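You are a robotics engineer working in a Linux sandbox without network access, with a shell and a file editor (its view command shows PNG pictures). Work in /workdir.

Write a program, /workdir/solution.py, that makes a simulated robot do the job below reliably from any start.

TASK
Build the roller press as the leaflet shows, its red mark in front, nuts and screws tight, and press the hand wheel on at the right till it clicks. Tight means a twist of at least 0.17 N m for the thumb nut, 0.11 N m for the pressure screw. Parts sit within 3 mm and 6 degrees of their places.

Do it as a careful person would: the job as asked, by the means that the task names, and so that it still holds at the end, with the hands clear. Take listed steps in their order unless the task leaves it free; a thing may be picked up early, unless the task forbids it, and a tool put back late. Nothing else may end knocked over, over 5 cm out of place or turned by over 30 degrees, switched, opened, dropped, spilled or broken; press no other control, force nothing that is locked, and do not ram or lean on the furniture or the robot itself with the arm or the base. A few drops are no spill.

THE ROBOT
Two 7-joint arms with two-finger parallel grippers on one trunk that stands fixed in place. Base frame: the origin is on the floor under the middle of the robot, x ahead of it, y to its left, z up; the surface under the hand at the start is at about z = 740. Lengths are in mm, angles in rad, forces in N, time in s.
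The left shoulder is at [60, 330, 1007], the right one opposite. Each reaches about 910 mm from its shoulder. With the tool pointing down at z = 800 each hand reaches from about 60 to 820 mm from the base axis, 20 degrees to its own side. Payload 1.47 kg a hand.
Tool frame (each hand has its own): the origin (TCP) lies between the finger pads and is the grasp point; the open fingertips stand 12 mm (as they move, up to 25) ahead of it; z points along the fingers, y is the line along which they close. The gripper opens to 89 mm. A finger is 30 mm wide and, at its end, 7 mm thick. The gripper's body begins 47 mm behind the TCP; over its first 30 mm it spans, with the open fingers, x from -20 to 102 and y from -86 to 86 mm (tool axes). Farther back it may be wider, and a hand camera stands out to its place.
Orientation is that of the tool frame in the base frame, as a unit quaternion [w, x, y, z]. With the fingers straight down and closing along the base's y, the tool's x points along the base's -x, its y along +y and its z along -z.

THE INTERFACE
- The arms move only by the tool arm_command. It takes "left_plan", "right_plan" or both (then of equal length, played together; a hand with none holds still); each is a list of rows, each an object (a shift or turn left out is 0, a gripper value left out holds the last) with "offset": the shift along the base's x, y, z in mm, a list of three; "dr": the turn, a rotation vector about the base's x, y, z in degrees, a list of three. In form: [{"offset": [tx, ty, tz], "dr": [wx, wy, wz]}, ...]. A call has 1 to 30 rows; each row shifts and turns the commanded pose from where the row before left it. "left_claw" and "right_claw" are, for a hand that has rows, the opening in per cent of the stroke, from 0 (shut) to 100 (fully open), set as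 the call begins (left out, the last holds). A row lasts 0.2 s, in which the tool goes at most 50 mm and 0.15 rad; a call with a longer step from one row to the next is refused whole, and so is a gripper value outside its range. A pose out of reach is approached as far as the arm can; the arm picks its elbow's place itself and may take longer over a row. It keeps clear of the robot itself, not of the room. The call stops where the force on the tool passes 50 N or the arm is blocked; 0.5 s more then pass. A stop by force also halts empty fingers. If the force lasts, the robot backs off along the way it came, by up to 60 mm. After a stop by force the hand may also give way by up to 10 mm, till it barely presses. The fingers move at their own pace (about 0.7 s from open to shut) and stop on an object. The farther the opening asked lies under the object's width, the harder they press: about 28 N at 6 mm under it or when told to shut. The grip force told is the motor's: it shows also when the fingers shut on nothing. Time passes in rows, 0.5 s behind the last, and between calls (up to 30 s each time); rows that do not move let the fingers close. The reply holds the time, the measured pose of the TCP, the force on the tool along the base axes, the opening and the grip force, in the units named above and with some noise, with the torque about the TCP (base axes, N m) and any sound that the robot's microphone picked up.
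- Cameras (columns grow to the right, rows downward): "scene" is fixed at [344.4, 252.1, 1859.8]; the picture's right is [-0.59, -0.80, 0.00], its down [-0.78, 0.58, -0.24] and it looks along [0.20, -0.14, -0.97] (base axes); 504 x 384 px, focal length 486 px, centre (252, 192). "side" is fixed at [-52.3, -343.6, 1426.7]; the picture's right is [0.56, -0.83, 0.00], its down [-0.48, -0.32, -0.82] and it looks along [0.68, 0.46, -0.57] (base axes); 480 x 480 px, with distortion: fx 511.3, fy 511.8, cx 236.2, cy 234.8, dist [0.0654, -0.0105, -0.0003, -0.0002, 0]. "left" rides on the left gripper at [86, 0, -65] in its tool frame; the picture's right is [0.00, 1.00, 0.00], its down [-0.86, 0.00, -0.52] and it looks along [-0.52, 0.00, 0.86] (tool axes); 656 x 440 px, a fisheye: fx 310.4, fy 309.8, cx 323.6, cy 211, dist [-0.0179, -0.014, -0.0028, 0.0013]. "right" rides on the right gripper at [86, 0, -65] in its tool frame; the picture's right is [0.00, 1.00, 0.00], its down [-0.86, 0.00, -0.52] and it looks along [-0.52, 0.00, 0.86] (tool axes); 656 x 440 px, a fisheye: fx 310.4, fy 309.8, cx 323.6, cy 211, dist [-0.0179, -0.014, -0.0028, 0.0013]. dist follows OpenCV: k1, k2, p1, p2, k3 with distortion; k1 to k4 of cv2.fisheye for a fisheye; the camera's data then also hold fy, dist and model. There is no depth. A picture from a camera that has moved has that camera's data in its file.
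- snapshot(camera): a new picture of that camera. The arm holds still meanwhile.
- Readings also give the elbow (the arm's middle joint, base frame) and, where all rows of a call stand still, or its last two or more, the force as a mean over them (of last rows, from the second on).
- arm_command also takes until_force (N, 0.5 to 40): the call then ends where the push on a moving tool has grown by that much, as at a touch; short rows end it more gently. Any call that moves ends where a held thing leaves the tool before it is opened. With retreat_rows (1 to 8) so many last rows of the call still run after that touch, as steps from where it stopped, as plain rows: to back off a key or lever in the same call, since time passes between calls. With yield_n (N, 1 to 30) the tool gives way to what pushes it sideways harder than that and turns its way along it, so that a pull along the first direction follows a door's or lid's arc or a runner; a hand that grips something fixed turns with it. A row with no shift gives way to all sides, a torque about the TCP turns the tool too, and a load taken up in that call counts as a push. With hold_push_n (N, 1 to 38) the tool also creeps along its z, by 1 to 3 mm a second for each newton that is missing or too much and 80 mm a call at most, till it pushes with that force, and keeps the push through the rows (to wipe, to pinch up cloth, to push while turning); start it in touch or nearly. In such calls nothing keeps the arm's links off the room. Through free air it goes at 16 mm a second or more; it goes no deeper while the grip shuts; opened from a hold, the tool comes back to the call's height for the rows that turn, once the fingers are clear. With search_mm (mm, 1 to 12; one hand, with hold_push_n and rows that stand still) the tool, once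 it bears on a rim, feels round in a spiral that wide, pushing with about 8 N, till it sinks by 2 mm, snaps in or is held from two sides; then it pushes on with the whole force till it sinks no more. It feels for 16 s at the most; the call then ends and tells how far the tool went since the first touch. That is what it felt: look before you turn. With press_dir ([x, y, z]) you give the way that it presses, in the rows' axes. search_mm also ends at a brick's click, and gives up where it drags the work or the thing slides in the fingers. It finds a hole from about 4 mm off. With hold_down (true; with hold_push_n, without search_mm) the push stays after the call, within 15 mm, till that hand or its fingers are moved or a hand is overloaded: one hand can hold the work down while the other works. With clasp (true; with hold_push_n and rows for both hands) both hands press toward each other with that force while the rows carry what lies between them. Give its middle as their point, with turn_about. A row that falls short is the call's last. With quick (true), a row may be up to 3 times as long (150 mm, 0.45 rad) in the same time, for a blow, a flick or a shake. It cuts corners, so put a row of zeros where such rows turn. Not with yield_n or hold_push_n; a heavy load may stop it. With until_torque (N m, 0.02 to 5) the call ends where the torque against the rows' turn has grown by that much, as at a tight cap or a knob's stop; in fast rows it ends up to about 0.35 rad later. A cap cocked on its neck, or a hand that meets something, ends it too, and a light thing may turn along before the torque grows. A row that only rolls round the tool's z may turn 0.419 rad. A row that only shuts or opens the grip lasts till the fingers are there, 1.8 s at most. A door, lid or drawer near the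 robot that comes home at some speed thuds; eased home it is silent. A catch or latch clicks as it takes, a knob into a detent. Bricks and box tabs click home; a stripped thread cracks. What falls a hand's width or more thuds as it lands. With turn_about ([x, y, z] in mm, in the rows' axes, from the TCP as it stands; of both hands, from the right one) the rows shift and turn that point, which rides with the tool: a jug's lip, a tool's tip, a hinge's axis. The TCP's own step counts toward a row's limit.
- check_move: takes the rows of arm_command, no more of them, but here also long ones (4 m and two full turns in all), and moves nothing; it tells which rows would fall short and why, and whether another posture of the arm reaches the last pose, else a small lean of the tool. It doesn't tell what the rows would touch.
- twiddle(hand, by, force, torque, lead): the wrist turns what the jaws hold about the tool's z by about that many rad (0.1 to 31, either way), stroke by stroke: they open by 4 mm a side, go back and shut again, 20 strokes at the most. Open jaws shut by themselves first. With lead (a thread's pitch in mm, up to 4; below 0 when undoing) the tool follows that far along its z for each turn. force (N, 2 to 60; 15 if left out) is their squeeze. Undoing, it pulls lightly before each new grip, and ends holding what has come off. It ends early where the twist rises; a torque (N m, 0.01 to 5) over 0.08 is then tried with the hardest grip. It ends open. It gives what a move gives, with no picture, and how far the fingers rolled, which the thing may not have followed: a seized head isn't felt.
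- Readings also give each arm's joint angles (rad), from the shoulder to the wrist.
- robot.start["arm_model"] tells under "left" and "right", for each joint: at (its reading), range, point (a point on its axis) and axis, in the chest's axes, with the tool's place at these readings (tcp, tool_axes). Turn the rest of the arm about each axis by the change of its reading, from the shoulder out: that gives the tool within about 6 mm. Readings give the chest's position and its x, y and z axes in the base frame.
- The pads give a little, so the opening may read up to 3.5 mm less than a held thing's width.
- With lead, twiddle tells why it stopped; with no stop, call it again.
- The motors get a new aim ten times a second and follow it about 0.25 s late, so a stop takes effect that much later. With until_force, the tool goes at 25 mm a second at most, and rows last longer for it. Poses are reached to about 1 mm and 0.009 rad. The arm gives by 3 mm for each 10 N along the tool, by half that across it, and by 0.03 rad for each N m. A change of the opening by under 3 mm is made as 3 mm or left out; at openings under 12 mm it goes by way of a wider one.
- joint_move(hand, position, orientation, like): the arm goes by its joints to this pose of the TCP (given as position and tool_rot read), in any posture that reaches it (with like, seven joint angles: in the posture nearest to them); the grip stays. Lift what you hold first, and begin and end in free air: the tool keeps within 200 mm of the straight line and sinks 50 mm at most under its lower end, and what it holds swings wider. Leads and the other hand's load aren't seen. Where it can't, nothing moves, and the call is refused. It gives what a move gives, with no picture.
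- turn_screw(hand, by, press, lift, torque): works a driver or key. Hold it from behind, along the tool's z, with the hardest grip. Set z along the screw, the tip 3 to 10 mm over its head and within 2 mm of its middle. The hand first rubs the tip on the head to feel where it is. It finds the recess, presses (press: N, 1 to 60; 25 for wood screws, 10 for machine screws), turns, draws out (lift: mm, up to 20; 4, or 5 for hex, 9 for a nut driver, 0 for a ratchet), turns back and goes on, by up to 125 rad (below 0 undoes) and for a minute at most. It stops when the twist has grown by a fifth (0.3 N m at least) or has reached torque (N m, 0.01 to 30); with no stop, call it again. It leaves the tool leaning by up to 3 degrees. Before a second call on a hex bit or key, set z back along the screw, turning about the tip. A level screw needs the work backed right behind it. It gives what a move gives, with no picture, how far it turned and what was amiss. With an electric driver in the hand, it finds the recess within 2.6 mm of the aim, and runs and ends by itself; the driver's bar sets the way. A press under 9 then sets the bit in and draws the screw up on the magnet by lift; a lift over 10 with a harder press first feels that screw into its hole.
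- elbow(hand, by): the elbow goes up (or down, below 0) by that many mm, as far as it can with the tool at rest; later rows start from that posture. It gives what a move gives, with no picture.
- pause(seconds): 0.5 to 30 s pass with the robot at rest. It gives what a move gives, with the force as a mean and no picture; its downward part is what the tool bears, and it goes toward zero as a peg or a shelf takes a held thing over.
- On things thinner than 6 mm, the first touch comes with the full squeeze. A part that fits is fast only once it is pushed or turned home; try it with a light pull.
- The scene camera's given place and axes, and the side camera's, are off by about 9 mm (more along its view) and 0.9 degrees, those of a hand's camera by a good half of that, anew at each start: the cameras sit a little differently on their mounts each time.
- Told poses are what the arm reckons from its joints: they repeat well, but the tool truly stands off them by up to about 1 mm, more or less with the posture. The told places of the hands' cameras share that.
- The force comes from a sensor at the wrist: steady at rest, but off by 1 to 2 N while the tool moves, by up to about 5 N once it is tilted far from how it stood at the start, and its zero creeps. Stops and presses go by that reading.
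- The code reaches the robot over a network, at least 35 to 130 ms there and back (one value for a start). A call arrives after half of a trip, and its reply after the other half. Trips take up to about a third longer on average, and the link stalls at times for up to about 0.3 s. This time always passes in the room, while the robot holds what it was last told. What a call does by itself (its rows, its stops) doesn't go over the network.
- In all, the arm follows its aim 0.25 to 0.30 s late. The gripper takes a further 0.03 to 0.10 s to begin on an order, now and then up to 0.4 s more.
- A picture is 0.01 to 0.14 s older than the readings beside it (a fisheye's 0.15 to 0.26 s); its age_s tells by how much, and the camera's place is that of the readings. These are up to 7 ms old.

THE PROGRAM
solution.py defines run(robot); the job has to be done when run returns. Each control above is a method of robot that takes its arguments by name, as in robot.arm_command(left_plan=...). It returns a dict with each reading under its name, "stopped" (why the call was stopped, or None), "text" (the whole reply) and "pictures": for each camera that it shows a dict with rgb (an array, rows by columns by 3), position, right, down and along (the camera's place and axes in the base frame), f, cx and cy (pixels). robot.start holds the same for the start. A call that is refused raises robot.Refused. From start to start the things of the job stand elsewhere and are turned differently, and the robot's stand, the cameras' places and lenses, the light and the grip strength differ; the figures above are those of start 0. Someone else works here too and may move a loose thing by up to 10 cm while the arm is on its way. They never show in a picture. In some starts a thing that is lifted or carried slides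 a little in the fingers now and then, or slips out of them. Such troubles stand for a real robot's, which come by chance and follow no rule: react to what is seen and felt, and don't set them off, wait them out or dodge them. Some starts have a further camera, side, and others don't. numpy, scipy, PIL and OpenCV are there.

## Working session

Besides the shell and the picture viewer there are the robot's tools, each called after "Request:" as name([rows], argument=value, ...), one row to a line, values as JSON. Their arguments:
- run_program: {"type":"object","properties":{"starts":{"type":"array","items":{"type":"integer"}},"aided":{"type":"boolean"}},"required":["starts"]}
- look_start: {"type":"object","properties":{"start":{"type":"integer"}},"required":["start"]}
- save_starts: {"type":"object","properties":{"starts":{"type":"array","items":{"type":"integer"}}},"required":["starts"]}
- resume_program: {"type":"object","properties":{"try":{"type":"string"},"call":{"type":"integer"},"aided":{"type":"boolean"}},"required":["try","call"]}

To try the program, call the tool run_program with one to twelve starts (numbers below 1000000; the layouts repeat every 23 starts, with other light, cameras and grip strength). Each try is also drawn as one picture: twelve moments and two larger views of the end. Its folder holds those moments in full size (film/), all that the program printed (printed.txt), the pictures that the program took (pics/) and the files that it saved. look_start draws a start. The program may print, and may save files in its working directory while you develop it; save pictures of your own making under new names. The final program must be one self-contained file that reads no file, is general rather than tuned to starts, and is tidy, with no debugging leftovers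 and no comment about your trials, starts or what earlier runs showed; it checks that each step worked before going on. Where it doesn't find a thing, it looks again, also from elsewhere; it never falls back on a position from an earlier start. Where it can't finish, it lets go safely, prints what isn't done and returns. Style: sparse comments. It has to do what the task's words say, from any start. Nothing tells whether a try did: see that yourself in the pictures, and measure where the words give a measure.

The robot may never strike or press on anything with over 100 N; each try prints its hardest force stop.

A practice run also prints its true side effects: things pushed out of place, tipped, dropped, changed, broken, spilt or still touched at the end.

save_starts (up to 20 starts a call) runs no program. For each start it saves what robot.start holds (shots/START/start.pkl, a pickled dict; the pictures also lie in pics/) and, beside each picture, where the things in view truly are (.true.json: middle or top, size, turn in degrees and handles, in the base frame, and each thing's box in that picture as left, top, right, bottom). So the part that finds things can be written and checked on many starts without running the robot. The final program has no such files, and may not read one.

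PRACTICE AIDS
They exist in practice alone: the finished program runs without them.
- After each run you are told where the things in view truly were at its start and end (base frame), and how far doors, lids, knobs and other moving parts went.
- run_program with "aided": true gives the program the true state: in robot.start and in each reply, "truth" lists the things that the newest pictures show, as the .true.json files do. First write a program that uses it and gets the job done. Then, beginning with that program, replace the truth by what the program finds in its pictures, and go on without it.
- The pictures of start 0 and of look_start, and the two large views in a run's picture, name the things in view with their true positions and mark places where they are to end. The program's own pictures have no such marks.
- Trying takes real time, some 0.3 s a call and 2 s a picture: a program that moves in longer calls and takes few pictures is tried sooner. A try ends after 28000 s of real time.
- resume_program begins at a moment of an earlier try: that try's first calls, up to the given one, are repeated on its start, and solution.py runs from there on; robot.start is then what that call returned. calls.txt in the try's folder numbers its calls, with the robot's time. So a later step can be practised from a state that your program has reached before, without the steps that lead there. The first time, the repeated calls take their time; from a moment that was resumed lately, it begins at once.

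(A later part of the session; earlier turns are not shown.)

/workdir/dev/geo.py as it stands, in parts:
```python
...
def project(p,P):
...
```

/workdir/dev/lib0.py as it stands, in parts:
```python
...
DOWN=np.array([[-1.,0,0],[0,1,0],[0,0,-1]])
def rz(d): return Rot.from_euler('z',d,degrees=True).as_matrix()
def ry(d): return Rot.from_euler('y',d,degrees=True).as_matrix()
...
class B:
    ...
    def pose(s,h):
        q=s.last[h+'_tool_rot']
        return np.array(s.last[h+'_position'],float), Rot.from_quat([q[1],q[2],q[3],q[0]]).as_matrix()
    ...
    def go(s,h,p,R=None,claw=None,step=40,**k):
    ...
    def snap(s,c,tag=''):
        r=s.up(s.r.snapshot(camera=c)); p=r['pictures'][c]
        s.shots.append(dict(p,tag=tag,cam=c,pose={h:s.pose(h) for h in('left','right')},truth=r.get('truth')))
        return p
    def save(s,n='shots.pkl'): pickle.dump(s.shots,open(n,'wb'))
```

```bash
cd /workdir; python3 -c "
import pickle,numpy as np,cv2
for s in range(26):
    d=pickle.load(open(f'shots/{s}/start.pkl','rb'))
    o=[]
    for c in ('left','right','scene'):
        p=d['pictures'][c]; g=p['rgb'].astype('f4').mean(2)
        a=cv2.GaussianBlur(g,(0,0),.7);b=cv2.GaussianBlur(g,(0,0),2)
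        e1=np.percentile(np.hypot(*np.gradient(a)),99);e2=np.percentile(np.hypot(*np.gradient(b)),99)
        o.append((c,round(e1/e2,2),round(float(np.median(abs(g-cv2.medianBlur(g,3)))),2),int(g.mean()),p['rgb'].shape[:2],p['f'],p['cx'],p['cy'],p.get('model')))
    print(s,*[' '.join(map(str,x)) for x in o],sep=' | ')
"
```

```text
0 | left 1.74 0.33 97 (440, 656) 310.4 323.6 211.0 fisheye | right 1.95 0.33 120 (440, 656) 310.4 323.6 211.0 fisheye | scene 2.37 0.67 142 (384, 504) 486.5 252.0 192.0 None
1 | left 1.85 0.67 81 (440, 656) 310.4 323.6 211.0 fisheye | right 1.72 0.33 68 (440, 656) 310.4 323.6 211.0 fisheye | scene 2.47 0.67 110 (384, 504) 463.3 252.0 192.0 None
2 | left 1.82 0.33 85 (440, 656) 310.4 323.6 211.0 fisheye | right 1.94 0.33 82 (440, 656) 310.4 323.6 211.0 fisheye | scene 2.33 1.0 116 (384, 504) 474.3 252.0 192.0 None
3 | left 1.77 0.33 103 (440, 656) 310.4 323.6 211.0 fisheye | right 1.8 0.33 90 (440, 656) 310.4 323.6 211.0 fisheye | scene 2.09 0.67 137 (384, 504) 325.9 252.0 192.0 None
4 | left 2.08 1.0 111 (440, 656) 310.4 323.6 211.0 fisheye | right 2.08 1.0 103 (440, 656) 310.4 323.6 211.0 fisheye | scene 2.11 0.33 130 (384, 504) 483.0 252.0 192.0 None
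5 | left 1.8 0.33 80 (440, 656) 310.4 323.6 211.0 fisheye | right 1.84 0.33 83 (440, 656) 310.4 323.6 211.0 fisheye | scene 2.0 0.33 127 (384, 504) 482.4 252.0 192.0 None
6 | left 1.9 0.67 108 (440, 656) 310.4 323.6 211.0 fisheye | right 1.56 0.0 105 (440, 656) 310.4 323.6 211.0 fisheye | scene 2.3 0.67 128 (384, 504) 450.2 252.0 192.0 None
7 | left 1.89 0.67 86 (440, 656) 310.4 323.6 211.0 fisheye | right 1.89 0.33 96 (440, 656) 310.4 323.6 211.0 fisheye | scene 2.5 1.0 120 (384, 504) 467.0 252.0 192.0 None
8 | left 1.68 0.33 87 (440, 656) 310.4 323.6 211.0 fisheye | right 1.75 0.33 74 (440, 656) 310.4 323.6 211.0 fisheye | scene 2.33 0.67 119 (384, 504) 398.7 252.0 192.0 None
9 | left 1.79 0.33 105 (440, 656) 310.4 323.6 211.0 fisheye | right 2.04 0.33 88 (440, 656) 310.4 323.6 211.0 fisheye | scene 2.29 0.67 114 (384, 504) 467.1 252.0 192.0 None
10 | left 1.62 0.67 71 (440, 656) 310.4 323.6 211.0 fisheye | right 1.71 0.33 83 (440, 656) 310.4 323.6 211.0 fisheye | scene 2.02 0.67 110 (384, 504) 477.5 252.0 192.0 None
11 | left 1.93 0.33 115 (440, 656) 310.4 323.6 211.0 fisheye | right 1.68 0.33 105 (440, 656) 310.4 323.6 211.0 fisheye | scene 2.27 1.0 113 (384, 504) 452.9 252.0 192.0 None
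12 | left 1.87 0.67 101 (440, 656) 310.4 323.6 211.0 fisheye | right 1.99 0.33 99 (440, 656) 310.4 323.6 211.0 fisheye | scene 2.01 0.33 123 (384, 504) 458.1 252.0 192.0 None
13 | left 2.05 0.67 78 (440, 656) 310.4 323.6 211.0 fisheye | right 1.9 0.67 76 (440, 656) 310.4 323.6 211.0 fisheye | scene 1.84 0.33 121 (384, 504) 348.4 252.0 192.0 None
14 | left 1.83 0.33 100 (440, 656) 310.4 323.6 211.0 fisheye | right 1.88 0.33 98 (440, 656) 310.4 323.6 211.0 fisheye | scene 2.23 0.67 123 (384, 504) 460.6 252.0 192.0 None
15 | left 2.01 0.33 99 (440, 656) 310.4 323.6 211.0 fisheye | right 2.08 0.33 105 (440, 656) 310.4 323.6 211.0 fisheye | scene 2.27 0.67 142 (384, 504) 523.3 252.0 192.0 None
16 | left 1.93 0.67 98 (440, 656) 310.4 323.6 211.0 fisheye | right 1.74 0.67 98 (440, 656) 310.4 323.6 211.0 fisheye | scene 2.03 0.33 118 (384, 504) 513.0 252.0 192.0 None
17 | left 1.98 0.67 84 (440, 656) 310.4 323.6 211.0 fisheye | right 1.91 0.33 101 (440, 656) 310.4 323.6 211.0 fisheye | scene 2.1 1.0 116 (384, 504) 477.8 252.0 192.0 None
18 | left 1.73 0.33 87 (440, 656) 310.4 323.6 211.0 fisheye | right 1.81 1.0 91 (440, 656) 310.4 323.6 211.0 fisheye | scene 2.45 0.67 122 (384, 504) 475.2 252.0 192.0 None
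19 | left 1.69 0.33 76 (440, 656) 310.4 323.6 211.0 fisheye | right 1.79 0.33 89 (440, 656) 310.4 323.6 211.0 fisheye | scene 2.55 0.67 127 (384, 504) 473.7 252.0 192.0 None
20 | left 1.96 0.67 88 (440, 656) 310.4 323.6 211.0 fisheye | right 1.8 0.67 82 (440, 656) 310.4 323.6 211.0 fisheye | scene 2.02 0.33 124 (384, 504) 472.6 252.0 192.0 None
21 | left 1.65 0.33 86 (440, 656) 310.4 323.6 211.0 fisheye | right 1.95 0.33 84 (440, 656) 310.4 323.6 211.0 fisheye | scene 2.21 0.33 104 (384, 504) 489.9 252.0 192.0 None
22 | left 1.99 0.33 93 (440, 656) 310.4 323.6 211.0 fisheye | right 1.87 0.33 98 (440, 656) 310.4 323.6 211.0 fisheye | scene 2.45 0.67 118 (384, 504) 419.3 252.0 192.0 None
23 | left 1.8 0.33 108 (440, 656) 310.4 323.6 211.0 fisheye | right 1.57 0.33 110 (440, 656) 310.4 323.6 211.0 fisheye | scene 2.27 0.67 122 (384, 504) 475.4 252.0 192.0 None
24 | left 1.79 0.67 87 (440, 656) 310.4 323.6 211.0 fisheye | right 1.61 0.33 93 (440, 656) 310.4 323.6 211.0 fisheye | scene 2.25 0.67 104 (384, 504) 420.9 252.0 192.0 None
25 | left 1.81 0.33 96 (440, 656) 310.4 323.6 211.0 fisheye | right 1.84 0.33 91 (440, 656) 310.4 323.6 211.0 fisheye | scene 2.38 0.67 133 (384, 504) 351.8 252.0 192.0 None
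```

```bash
cd /workdir; cat dev/lib0.py > solution.py; cat >> solution.py <<'E'
def run(robot):
    b=B(robot)
    b.go('right',[400,-300,1050],DOWN)
    TL=np.array([1005,429,1010.]);BL=np.array([851,445,745.]);ex=np.array([-46,-422,0.]);ey=BL-TL
    n=np.cross(ey,ex);n/=np.linalg.norm(n)
    if n[0]>0:n=-n
    R=rz(-6)@ry(-42)@DOWN
    b.go('left',[600,220,1080],R)
    for v,us in((.27,(.12,.31,.5,.69,.88)),(.55,(.88,.69,.5,.31,.12)),(.84,(.12,.4,.78))):
        for u in us:
            P=TL+u*ex+v*ey
            cam=P+n*122+np.array([0,0,10])
            tcp=cam-R@np.array([86,0,-65.])
            print('clear',(tcp-TL)@n)
            b.go('left',tcp,R,claw=100); b.snap('left','leaf')
    b.go('left',[650,220,1080],R)
    b.go('left',[500,220,1080],DOWN)
    b.save()
E
```

```text
(no output)
```

Request:
run_program(starts=[0])

```text
start 0: the program ran to its end; ended at 35 s after 30 calls; force stops 0; side effects: none; picture: runs/005_start0/film.png
truly, at the start (base frame, mm): press base middle [613.0, 176.0, 809.0], turned -91.0 degrees; bed roller middle [671.0, -30.0, 762.0], turned 179.0 degrees; drive roller middle [735.0, -45.0, 762.0], turned 179.0 degrees; side cheek middle [670.0, 310.0, 792.0], turned -91.0 degrees; thin runner middle [612.0, -29.0, 754.0], turned 179.0 degrees; brass bearing middle [530.0, 301.0, 758.0], turned 100.0 degrees; brass bearing middle [506.0, 454.0, 758.0], turned -91.0 degrees; red bridge middle [601.0, -164.0, 757.0], turned -91.0 degrees; side cheek middle [672.0, 372.0, 792.0], turned -91.0 degrees; thin runner middle [562.0, -28.0, 754.0], turned 179.0 degrees; brass bearing middle [476.0, 364.0, 758.0], turned 106.0 degrees; brass bearing middle [508.0, 522.0, 758.0], turned -91.0 degrees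; red bridge middle [600.0, -219.0, 757.0], turned -91.0 degrees; sliding bed middle [653.0, 538.0, 764.0], turned 101.0 degrees; thumb nut middle [495.0, 53.0, 753.0], turned -91.0 degrees; thumb nut middle [494.0, 0.0, 753.0], turned -91.0 degrees
truly, at the end (base frame, mm): press base middle [613.0, 176.0, 809.0], turned -91.0 degrees; bed roller middle [671.0, -30.0, 762.0], turned 179.0 degrees; drive roller middle [735.0, -45.0, 762.0], turned 179.0 degrees; side cheek middle [670.0, 310.0, 792.0], turned -91.0 degrees; thin runner middle [612.0, -29.0, 754.0], turned 179.0 degrees; brass bearing middle [530.0, 301.0, 758.0], turned 100.0 degrees; brass bearing middle [506.0, 454.0, 758.0], turned -91.0 degrees; red bridge middle [601.0, -164.0, 757.0], turned -91.0 degrees; side cheek middle [672.0, 372.0, 792.0], turned -91.0 degrees; thin runner middle [562.0, -28.0, 754.0], turned 179.0 degrees; brass bearing middle [476.0, 364.0, 758.0], turned 106.0 degrees; brass bearing middle [508.0, 522.0, 758.0], turned -91.0 degrees; red bridge middle [600.0, -219.0, 757.0], turned -91.0 degrees; sliding bed middle [653.0, 538.0, 764.0], turned 101.0 degrees; thumb nut middle [495.0, 53.0, 753.0], turned -91.0 degrees; thumb nut middle [494.0, 0.0, 753.0], turned -91.0 degrees
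go right [ 400 -300 1050] err [-0.5 -0.2 -0.1] [ 0.   -0.11  0.11] t 1.5 []
go left [ 600  220 1080] err [ 0.1  0.1 -0.6] [0.1  0.33 0.01] t 3.5 []
clear 38.97084154130129
go left [ 960.   382.9 1019.2] err [-52.5 -24.4   8.8] [-0.18 -0.12  0.04] t 7.1 []
clear 38.9708415413013
go left [ 951.3  302.7 1019.2] err [-42.7  52.9   8.4] [-0.22 -0.23  0.15] t 8.2 []
clear 38.970841541301304
go left [ 942.5  222.5 1019.2] err [-31.8 119.6   7.4] [-0.11 -0.85  0.08] t 10.3 []
clear 38.97084154130132
go left [ 933.8  142.3 1019.2] err [-21.3 176.2   6.7] [-0.15 -0.89  0.19] t 12.3 []
clear 38.97084154130132
go left [ 925.    62.1 1019.2] err [-12.4 218.7   5. ] [-0.11 -1.    0.08] t 13.7 []
clear 38.9708415413013
go left [881.9  66.6 945. ] err [ 5.2 50.3 18.4] [-0.06 -0.75 -0.02] t 15.8 []
clear 38.9708415413013
go left [890.7 146.8 945. ] err [ 0.5 -0.3 -0.5] [-0.28 -0.01 -0.  ] t 17.2 []
clear 38.97084154130128
go left [899.4 227.  945. ] err [-0.5 -1.8  0.5] [0.21 0.37 0.06] t 19.6 []
clear 38.97084154130128
go left [908.1 307.2 945. ] err [0.8 0.7 0.2] [ 0.02 -0.03 -0.13] t 22.0 []
clear 38.97084154130128
go left [916.9 387.3 945. ] err [-0.4  0.7 -1.1] [-0.09 -0.02 -0.17] t 23.4 []
clear 38.97084154130123
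go left [872.2 392.  868.2] err [-0.5 -0.2  0.4] [ 0.06 -0.24  0.38] t 25.0 []
clear 38.97084154130123
go left [859.3 273.8 868.2] err [ 0.2 -1.1  0.6] [ 0.06 -0.03 -0.24] t 26.7 []
clear 38.97084154130123
go left [841.9 113.5 868.2] err [0.7 2.7 0.8] [-0.1   0.13  0.19] t 29.3 []
go left [ 650  220 1080] err [-0.3 -1.5 -0.7] [-0.1   0.13  0.19] t 32.6 []
go left [ 500  220 1080] err [-0.8 -0.4  0.6] [ 0.11 -0.34 -0.23] t 34.6 []
```

```bash
cd /workdir; cat > dev/leaf.py <<'E'
import sys;sys.path.insert(0,'dev')
from geo import *
import pickle
from PIL import Image
S=pickle.load(open('runs/005_start0/shots.pkl','rb'))
TL=np.array([1005,429,1010.]);BL=np.array([851,445,745.]);ex=np.array([-46,-422,0.]);ey=BL-TL
cells=[(.27,u) for u in (.12,.31,.5,.69,.88)]+[(.55,u) for u in (.88,.69,.5,.31,.12)]+[(.84,u) for u in (.12,.4,.78)]
ims=[]
for (v,u),p in zip(cells,S):
    P=TL+u*ex+v*ey
    a=np.arange(-320,320)*.16
    U,V=np.meshgrid(a,a)
    Q=P+U[...,None]*ex/425+V[...,None]*ey/306
    uv=project(p,Q).astype('f4')
    im=cv2.remap(p['rgb'],uv[...,0],uv[...,1],cv2.INTER_CUBIC).astype('f4')
    im=np.clip(im*1.9-.9*cv2.GaussianBlur(im,(0,0),3.5),0,255).astype('u1')
    ims.append(im)
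o=[0,1,2,3,4,9,8,7,6,5,10,11,12]
ims=[ims[i] for i in o]
Image.fromarray(np.vstack([np.hstack(ims[0:3]),np.hstack(ims[3:6])])).save('a.png')
Image.fromarray(np.vstack([np.hstack(ims[6:9]),np.hstack(ims[9:12])])).save('b.png')
Image.fromarray(ims[12]).save('c.png')
E
python3 dev/leaf.py
```

```text
(no output)
```

View /workdir/a.png

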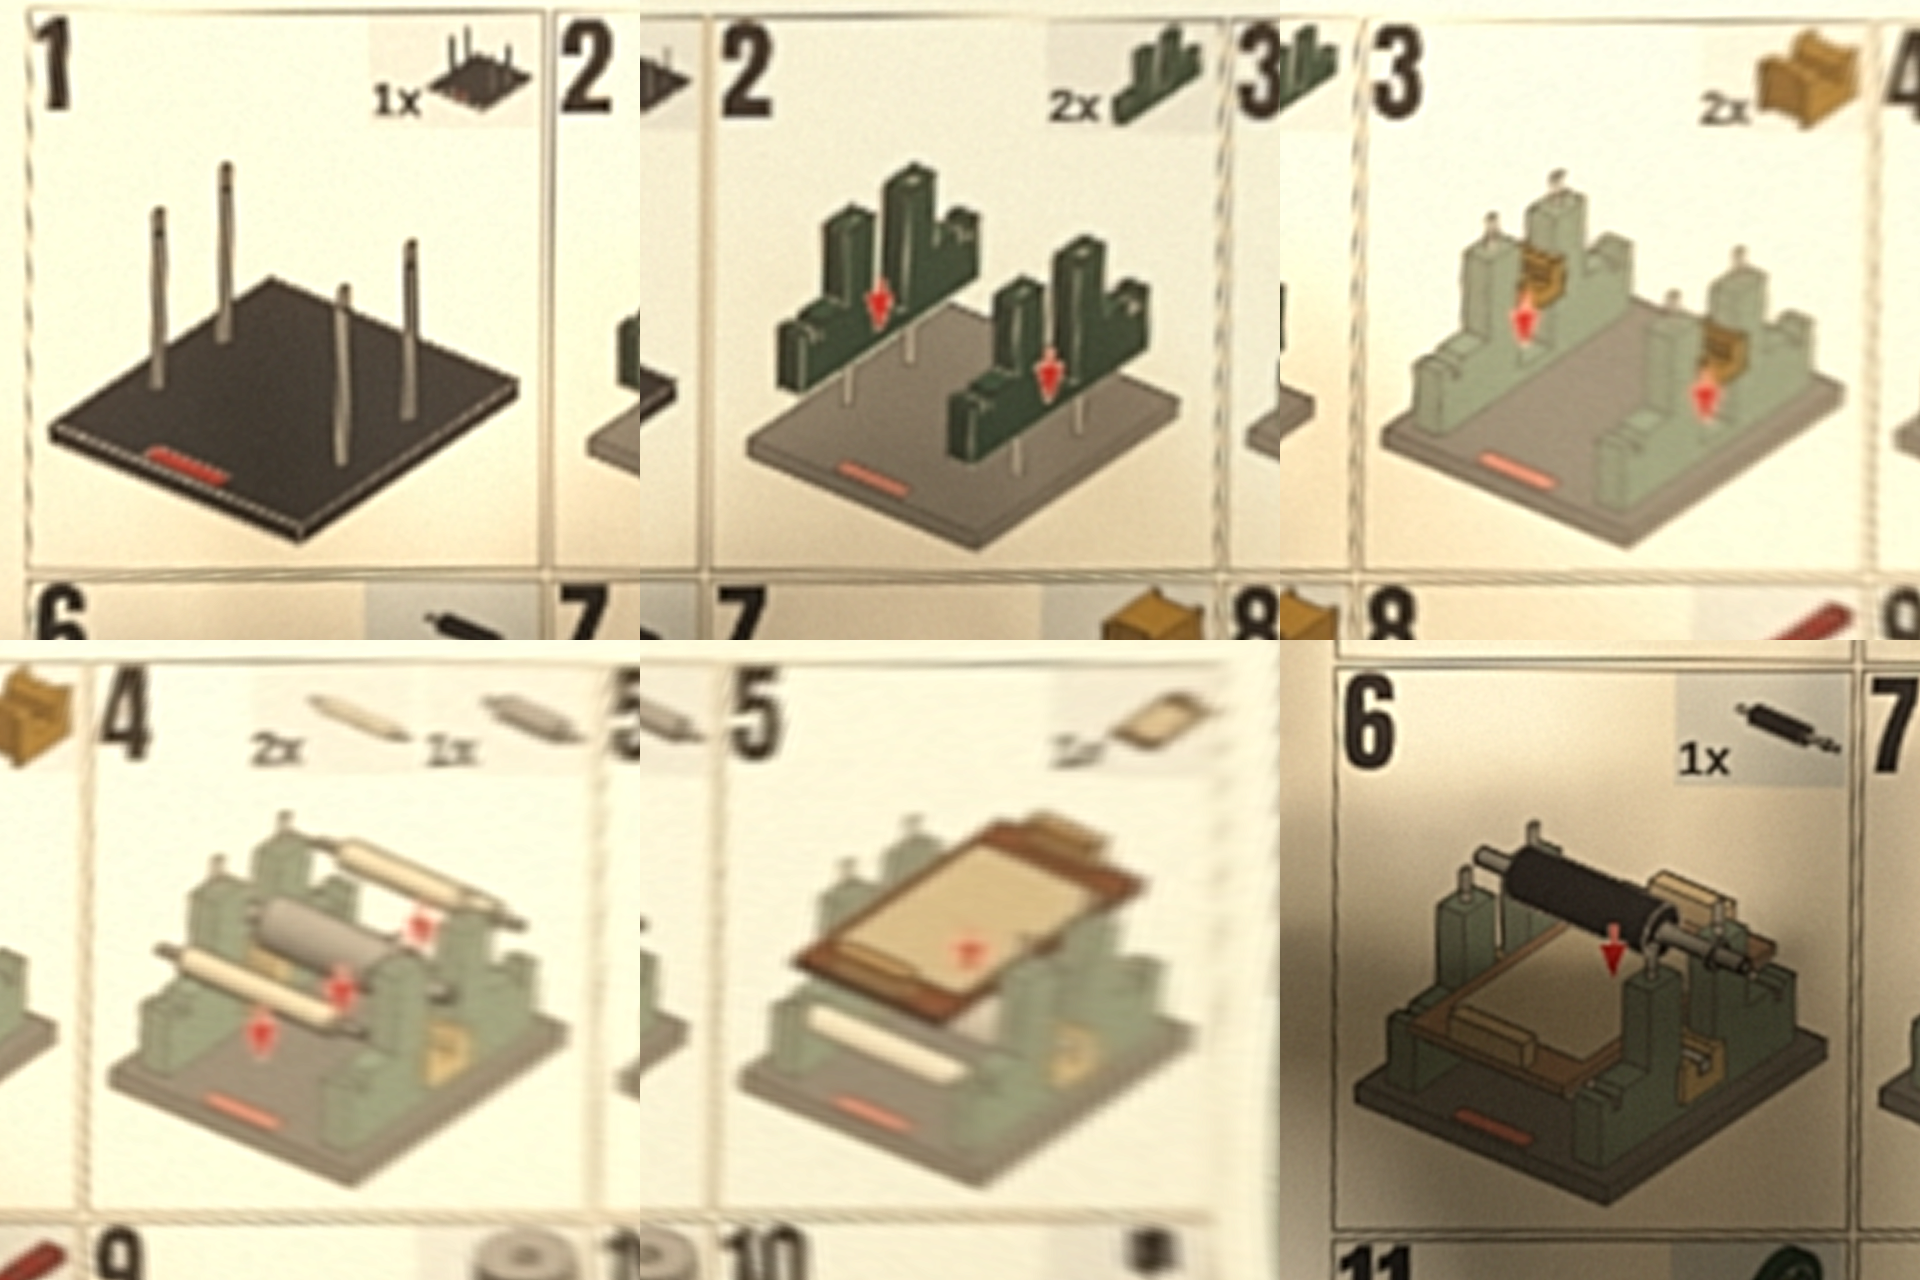

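View /workdir/b.png

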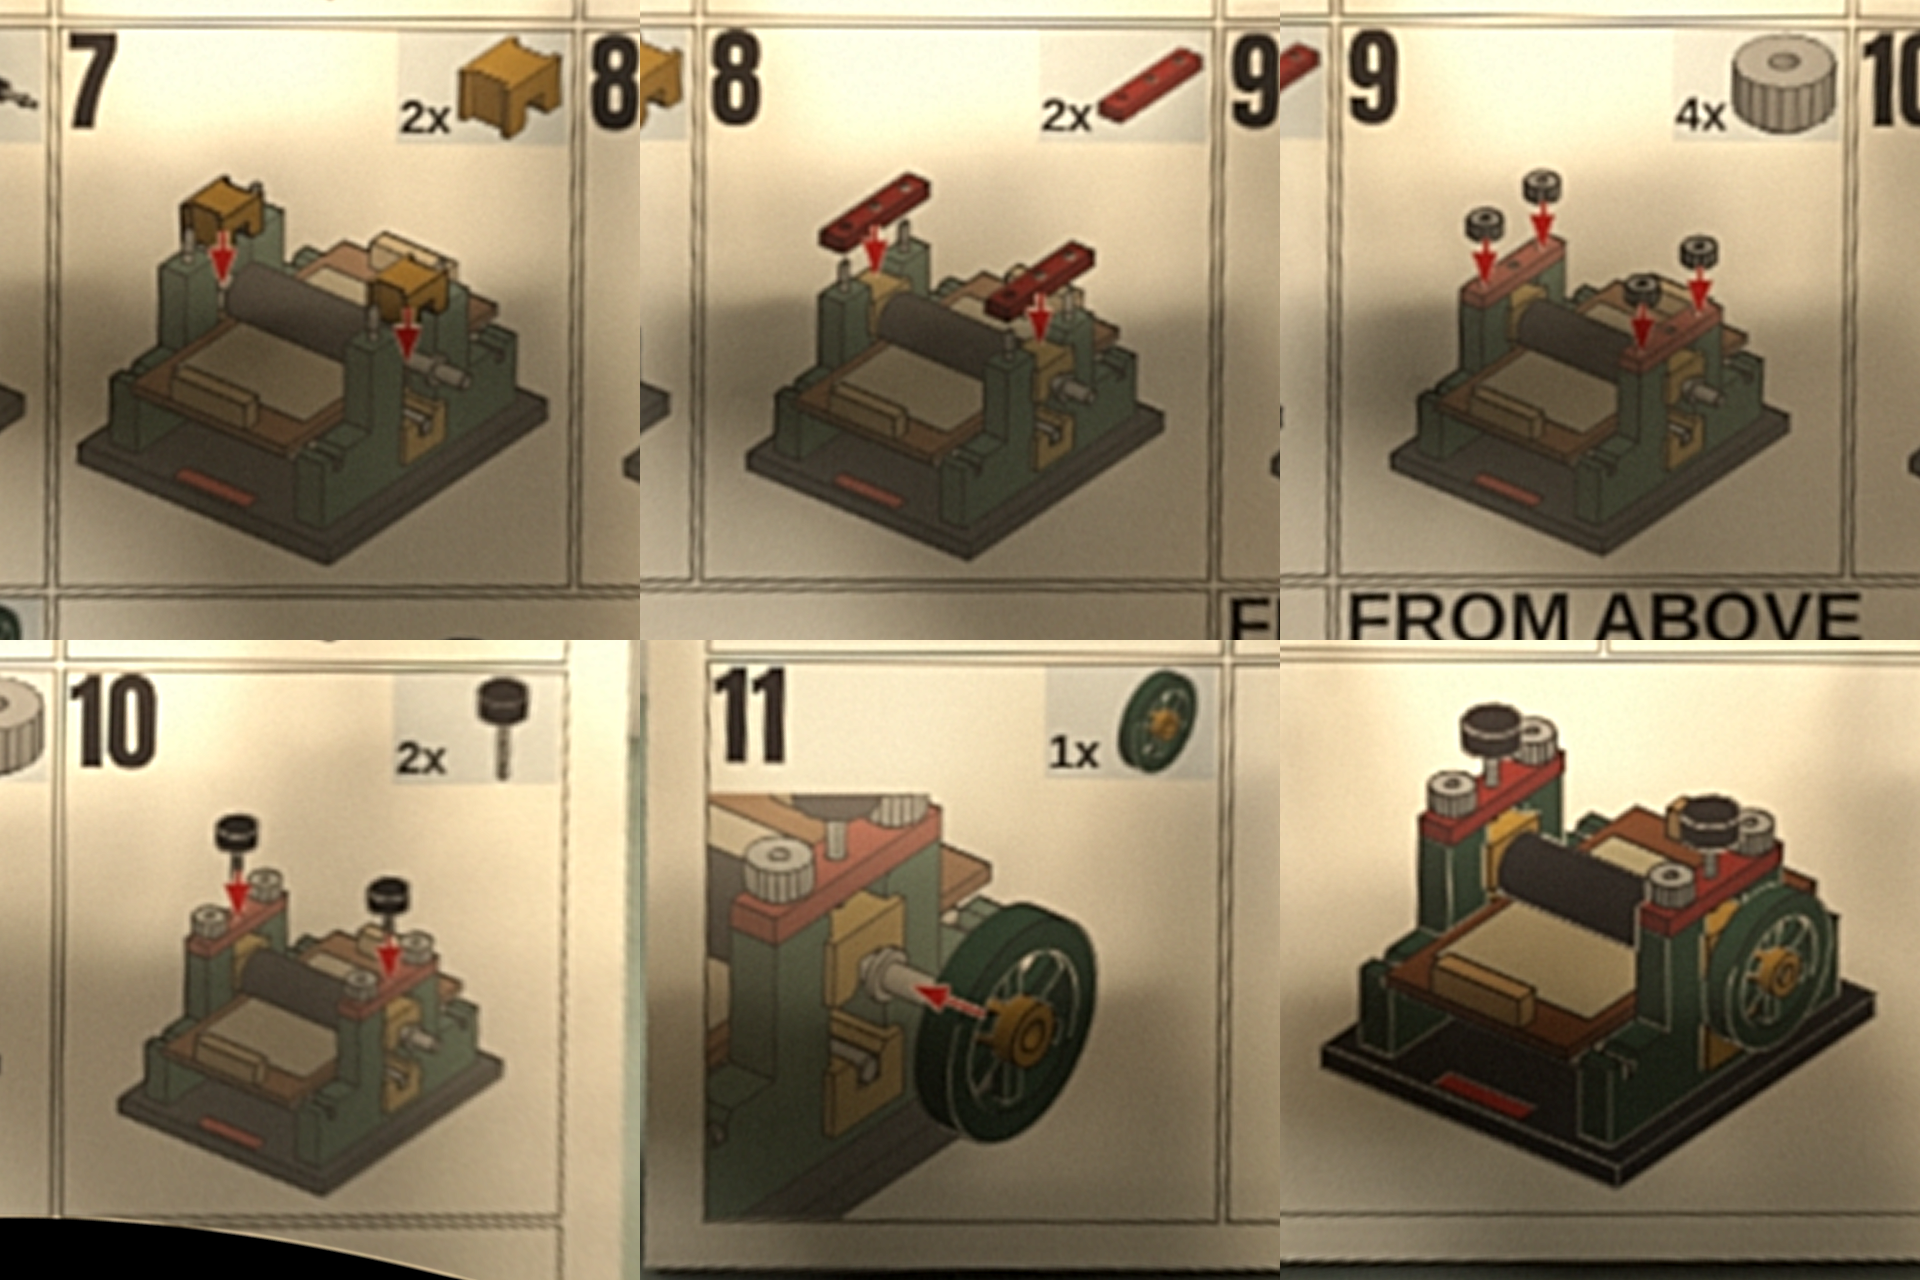

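View /workdir/c.png

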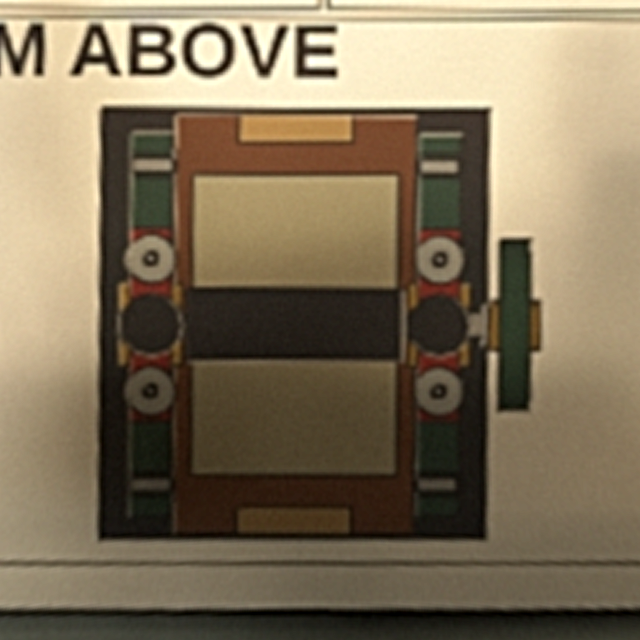

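```bash
cd /workdir; python3 -c "import cv2,scipy,numpy;print(cv2.__version__,scipy.__version__,numpy.__version__,hasattr(cv2,'SIFT_create'))"; cat dev/lib0.py > solution.py; cat >> solution.py <<'E'
def look(b,h,T,yaw,tilt,dist,tag,zmin=800,safe=930):
    R=rz(yaw)@ry(-tilt)@DOWN
    al=R@np.array([-.5157,0,.8567])
    cam=np.array(T,float)-al*dist
    tcp=cam-R@np.array([86,0,-65.])
    if tcp[2]<zmin: tcp=tcp-al*(zmin-tcp[2])/abs(al[2])
    p0,R0=b.pose(h)
    y0=b.yaw[h]
    b.go(h,[p0[0],p0[1],max(safe,p0[2])])
    n=int(abs(yaw-y0)//100)+1
    for i in range(1,n+1):
        b.go(h,[tcp[0],tcp[1],max(safe,tcp[2])],rz(y0+(yaw-y0)*i/n)@ry(-tilt)@DOWN)
    b.yaw[h]=yaw
    b.go(h,tcp,R); b.go(h,tcp,R)
    b.snap(h,tag)
def run(robot):
    b=B(robot); b.yaw={'left':0,'right':0}
    b.go('right',[400,-400,1050],DOWN)
    L=lambda *a,**k:look(b,'left',*a,**k)
    for yaw in (0,90,180,270):
        L([623,38,780],yaw,-15 if yaw!=180 else -25,270,'base',zmin=910)
    L([676,174,800],270,15,190,'cheek',zmin=905)
    L([676,205,800],180,-30,170,'cheek',zmin=880)
    L([676,236,800],90,-10,190,'cheek',zmin=880)
    L([676,205,800],0,-31,150,'cheek',zmin=880)
    L([676,205,800],0,10,190,'cheek',zmin=880)
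    L([492,161,758],0,-31,130,'brg',zmin=785)
    L([492,161,758],58,0,125,'brg',zmin=785)
    L([505,346,758],0,-20,130,'brg',zmin=785)
    L([505,346,758],90,0,140,'brg',zmin=795)
    L([563,285,758],113,10,130,'brg',zmin=795)
    L([693,383,760],0,-20,230,'bed',zmin=880)
    L([693,383,760],90,0,230,'bed',zmin=880)
    L([693,383,760],0,20,230,'bed',zmin=880)
    b.go('left',[450,450,1050],DOWN)
    L=lambda *a,**k:look(b,'right',*a,**k)
    for yaw in (0,-90,-180,-270):
        L([660,-170,760],yaw,-15 if yaw!=-180 else -28,240,'rollers',zmin=900)
    L([754,-240,762],0,-20,130,'drive',zmin=840)
    L([754,-250,762],70,20,140,'drive',zmin=840)
    L([750,-355,790],0,-20,150,'wheel',zmin=850)
    L([750,-355,790],-90,25,150,'wheel',zmin=850)
    L([750,-355,790],75,25,150,'wheel',zmin=850)
    L([750,-355,790],0,25,160,'wheel',zmin=850)
    L([624,-330,757],0,-31,130,'bridge',zmin=830)
    L([624,-330,757],-90,10,140,'bridge',zmin=830)
    L([525,-340,765],0,-31,140,'screw',zmin=835)
    L([525,-340,765],0,20,140,'screw',zmin=825)
    L([525,-340,765],-90,10,140,'screw',zmin=825)
    L([525,-340,765],-180,10,140,'screw',zmin=825)
    L([511,-170,755],0,-31,120,'nut',zmin=790)
    L([511,-170,755],0,15,130,'nut',zmin=800)
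    L([605,-220,755],0,-10,130,'runner',zmin=815)
    L([623,38,850],0,25,200,'stud',zmin=900)
    b.go('right',[450,-300,1050],DOWN)
    b.save()
E
```

```text
4.12.0 1.16.1 2.3.5 True
```

Request:
run_program(starts=[15], aided=true)

```text
start 15: the program ran to its end; ended at 237 s after 193 calls; force stops 0; side effects: none; picture: runs/006_start15/film.png
truly, at the start (base frame, mm): press base middle [623.0, 38.0, 809.0], turned -89.0 degrees; bed roller middle [689.0, -166.0, 762.0], turned -179.0 degrees; drive roller middle [754.0, -179.0, 762.0], turned -179.0 degrees; side cheek middle [676.0, 174.0, 792.0], turned -89.0 degrees; thin runner middle [630.0, -167.0, 754.0], turned -179.0 degrees; brass bearing middle [492.0, 161.0, 758.0], turned 58.0 degrees; brass bearing middle [506.0, 312.0, 758.0], turned -89.0 degrees; red bridge middle [624.0, -302.0, 757.0], turned -89.0 degrees; side cheek middle [675.0, 236.0, 792.0], turned -89.0 degrees; thin runner middle [580.0, -168.0, 754.0], turned -179.0 degrees; brass bearing middle [563.0, 285.0, 758.0], turned 23.0 degrees; brass bearing middle [505.0, 380.0, 758.0], turned -89.0 degrees; red bridge middle [625.0, -357.0, 757.0], turned -89.0 degrees; sliding bed middle [693.0, 383.0, 762.0], turned 164.0 degrees; thumb nut middle [510.0, -89.0, 753.0], turned -89.0 degrees; thumb nut middle [511.0, -142.0, 753.0], turned -89.0 degrees
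truly, at the end (base frame, mm): press base middle [623.0, 38.0, 809.0], turned -89.0 degrees; bed roller middle [689.0, -166.0, 762.0], turned -179.0 degrees; drive roller middle [754.0, -179.0, 762.0], turned -179.0 degrees; side cheek middle [676.0, 174.0, 792.0], turned -89.0 degrees; thin runner middle [630.0, -167.0, 754.0], turned -179.0 degrees; brass bearing middle [492.0, 161.0, 758.0], turned 58.0 degrees; brass bearing middle [506.0, 312.0, 758.0], turned -89.0 degrees; red bridge middle [624.0, -302.0, 757.0], turned -89.0 degrees; side cheek middle [675.0, 236.0, 792.0], turned -89.0 degrees; thin runner middle [580.0, -168.0, 754.0], turned -179.0 degrees; brass bearing middle [563.0, 285.0, 758.0], turned 23.0 degrees; brass bearing middle [505.0, 380.0, 758.0], turned -89.0 degrees; red bridge middle [625.0, -357.0, 757.0], turned -89.0 degrees; sliding bed middle [693.0, 383.0, 762.0], turned 164.0 degrees; thumb nut middle [510.0, -89.0, 753.0], turned -89.0 degrees; thumb nut middle [511.0, -142.0, 753.0], turned -89.0 degrees
 -0.5  0.2] [ 0.38 -0.15 -0.34] t 183.3 []
go right [ 565.  -340.5  930. ] err [0.6 0.3 0.6] [-0.22  0.36  0.06] t 184.6 []
go right [ 514.7 -340.   930. ] err [-0.4 -0.8  0.4] [-0.32 -0.17 -0.17] t 186.7 []
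go right [ 514.7 -340.   825. ] err [-0.9  0.5 -0.3] [0.3  0.3  0.29] t 187.9 []
go right [ 514.7 -340.   825. ] err [ 0.7  0.4 -0.1] [-0.21 -0.15 -0.15] t 188.7 []
go right [ 515.4 -339.6  930. ] err [ 0.1 -1.4 -0.8] [0.09 0.   0.13] t 190.8 []
go right [ 525. -341.  930.] err [-0.1  0.4  1. ] [-0.23 -0.19 -0.31] t 193.8 []
go right [ 525. -341.  825.] err [-0.1  0.1  0.4] [0.02 0.44 0.37] t 195.8 []
go right [ 525. -341.  825.] err [0.9 0.3 0.6] [ 0.26 -0.02 -0.24] t 196.6 []
go right [ 525.9 -340.7  930. ] err [-0.6 -0.4 -1.5] [-0.08  0.08 -0.01] t 198.7 []
go right [ 524. -340.  930.] err [ 0.5 -0.2  0. ] [-0.33  0.1   0.14] t 201.8 []
go right [ 524. -340.  825.] err [-1.1  1.1  1. ] [-0.1  -0.24  0.12] t 203.8 []
go right [ 524. -340.  825.] err [ 0.8  0.  -0.1] [0.24 0.55 0.09] t 204.6 []
go right [ 524.8 -340.   930. ] err [ 0.2 -0.7 -0.3] [-0.01 -0.23 -0.11] t 206.7 []
go right [ 551.1 -170.   930. ] err [ 0.2 -0.2 -1. ] [ 0.   -0.13 -0.12] t 209.9 []
go right [ 551.1 -170.   930. ] err [-0.1 -0.2  0.3] [-0.14  0.21 -0.08] t 213.1 []
go right [ 551.1 -170.   790. ] err [-0.8 -0.2  0.5] [-0.11 -0.15  0.03] t 214.5 []
go right [ 551.1 -170.   790. ] err [-0.3 -0.1 -0.8] [-0.14 -0.15 -0.08] t 215.4 []
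go right [ 550.8 -170.1  930. ] err [ 1.1 -0.6  0.9] [ 0.47  0.11 -0.01] t 217.0 []
go right [ 517.3 -170.   930. ] err [-0.4  0.2 -0.3] [-0.11  0.07 -0.01] t 219.1 []
go right [ 517.3 -170.   804.7] err [-0.6  0.   0. ] [-0.11  0.07 -0.01] t 221.3 []
go right [ 517.3 -170.   804.7] err [0.4 0.5 0.3] [-0.11  0.07 -0.01] t 222.1 []
go right [ 517.7 -169.5  930. ] err [-0.3  0.1  0.2] [ 0.23 -0.24  0.03] t 223.8 []
go right [ 624.9 -220.   930. ] err [-0.3 -0.3 -2. ] [-0.25 -0.02 -0.21] t 226.0 []
go right [ 624.9 -220.   815. ] err [-0.1  0.9  1.3] [0.14 0.1  0.33] t 228.0 []
go right [ 624.9 -220.   815. ] err [ 0.7  0.  -0.2] [ 0.09  0.1  -0.24] t 228.8 []
go right [ 625.6 -220.   930. ] err [ 0.1 -0.3 -0.6] [ 0.12 -0.    0.1 ] t 230.2 []
go right [562.5  38.  939.1] err [0.7 0.2 0.3] [-0.51  0.04 -0.35] t 232.2 []
go right [562.5  38.  939.1] err [-1.2  0.5  0.8] [ 0.27 -0.07 -0.17] t 233.0 []
go right [562.5  38.  939.1] err [ 0.4 -0.5 -0.6] [ 0.29 -0.07  0.3 ] t 233.8 []
go right [ 450 -300 1050] err [ 0.  -0.6  0.5] [0.11 0.11 0.34] t 236.5 []
```

```bash
cd /workdir; grep -n STOP runs/006_start15/printed.txt; python3 -c "
import pickle,numpy as np,cv2
from PIL import Image
S=pickle.load(open('runs/006_start15/shots.pkl','rb'))
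ims=[]
for i,s in enumerate(S):
    im=np.ascontiguousarray(s['rgb'][::-1,::-1]); cv2.putText(im,f'{i} '+s['tag'],(5,20),0,.6,(255,255,0),1); ims.append(im)
while len(ims)%9: ims.append(ims[0]*0)
for k in range(len(ims)//9):
    g=ims[9*k:9*k+9]
    Image.fromarray(np.vstack([np.hstack(g[i:i+3]) for i in (0,3,6)])).save(f'm{k}.png')
print(len(S))
"
```

```text
37
```

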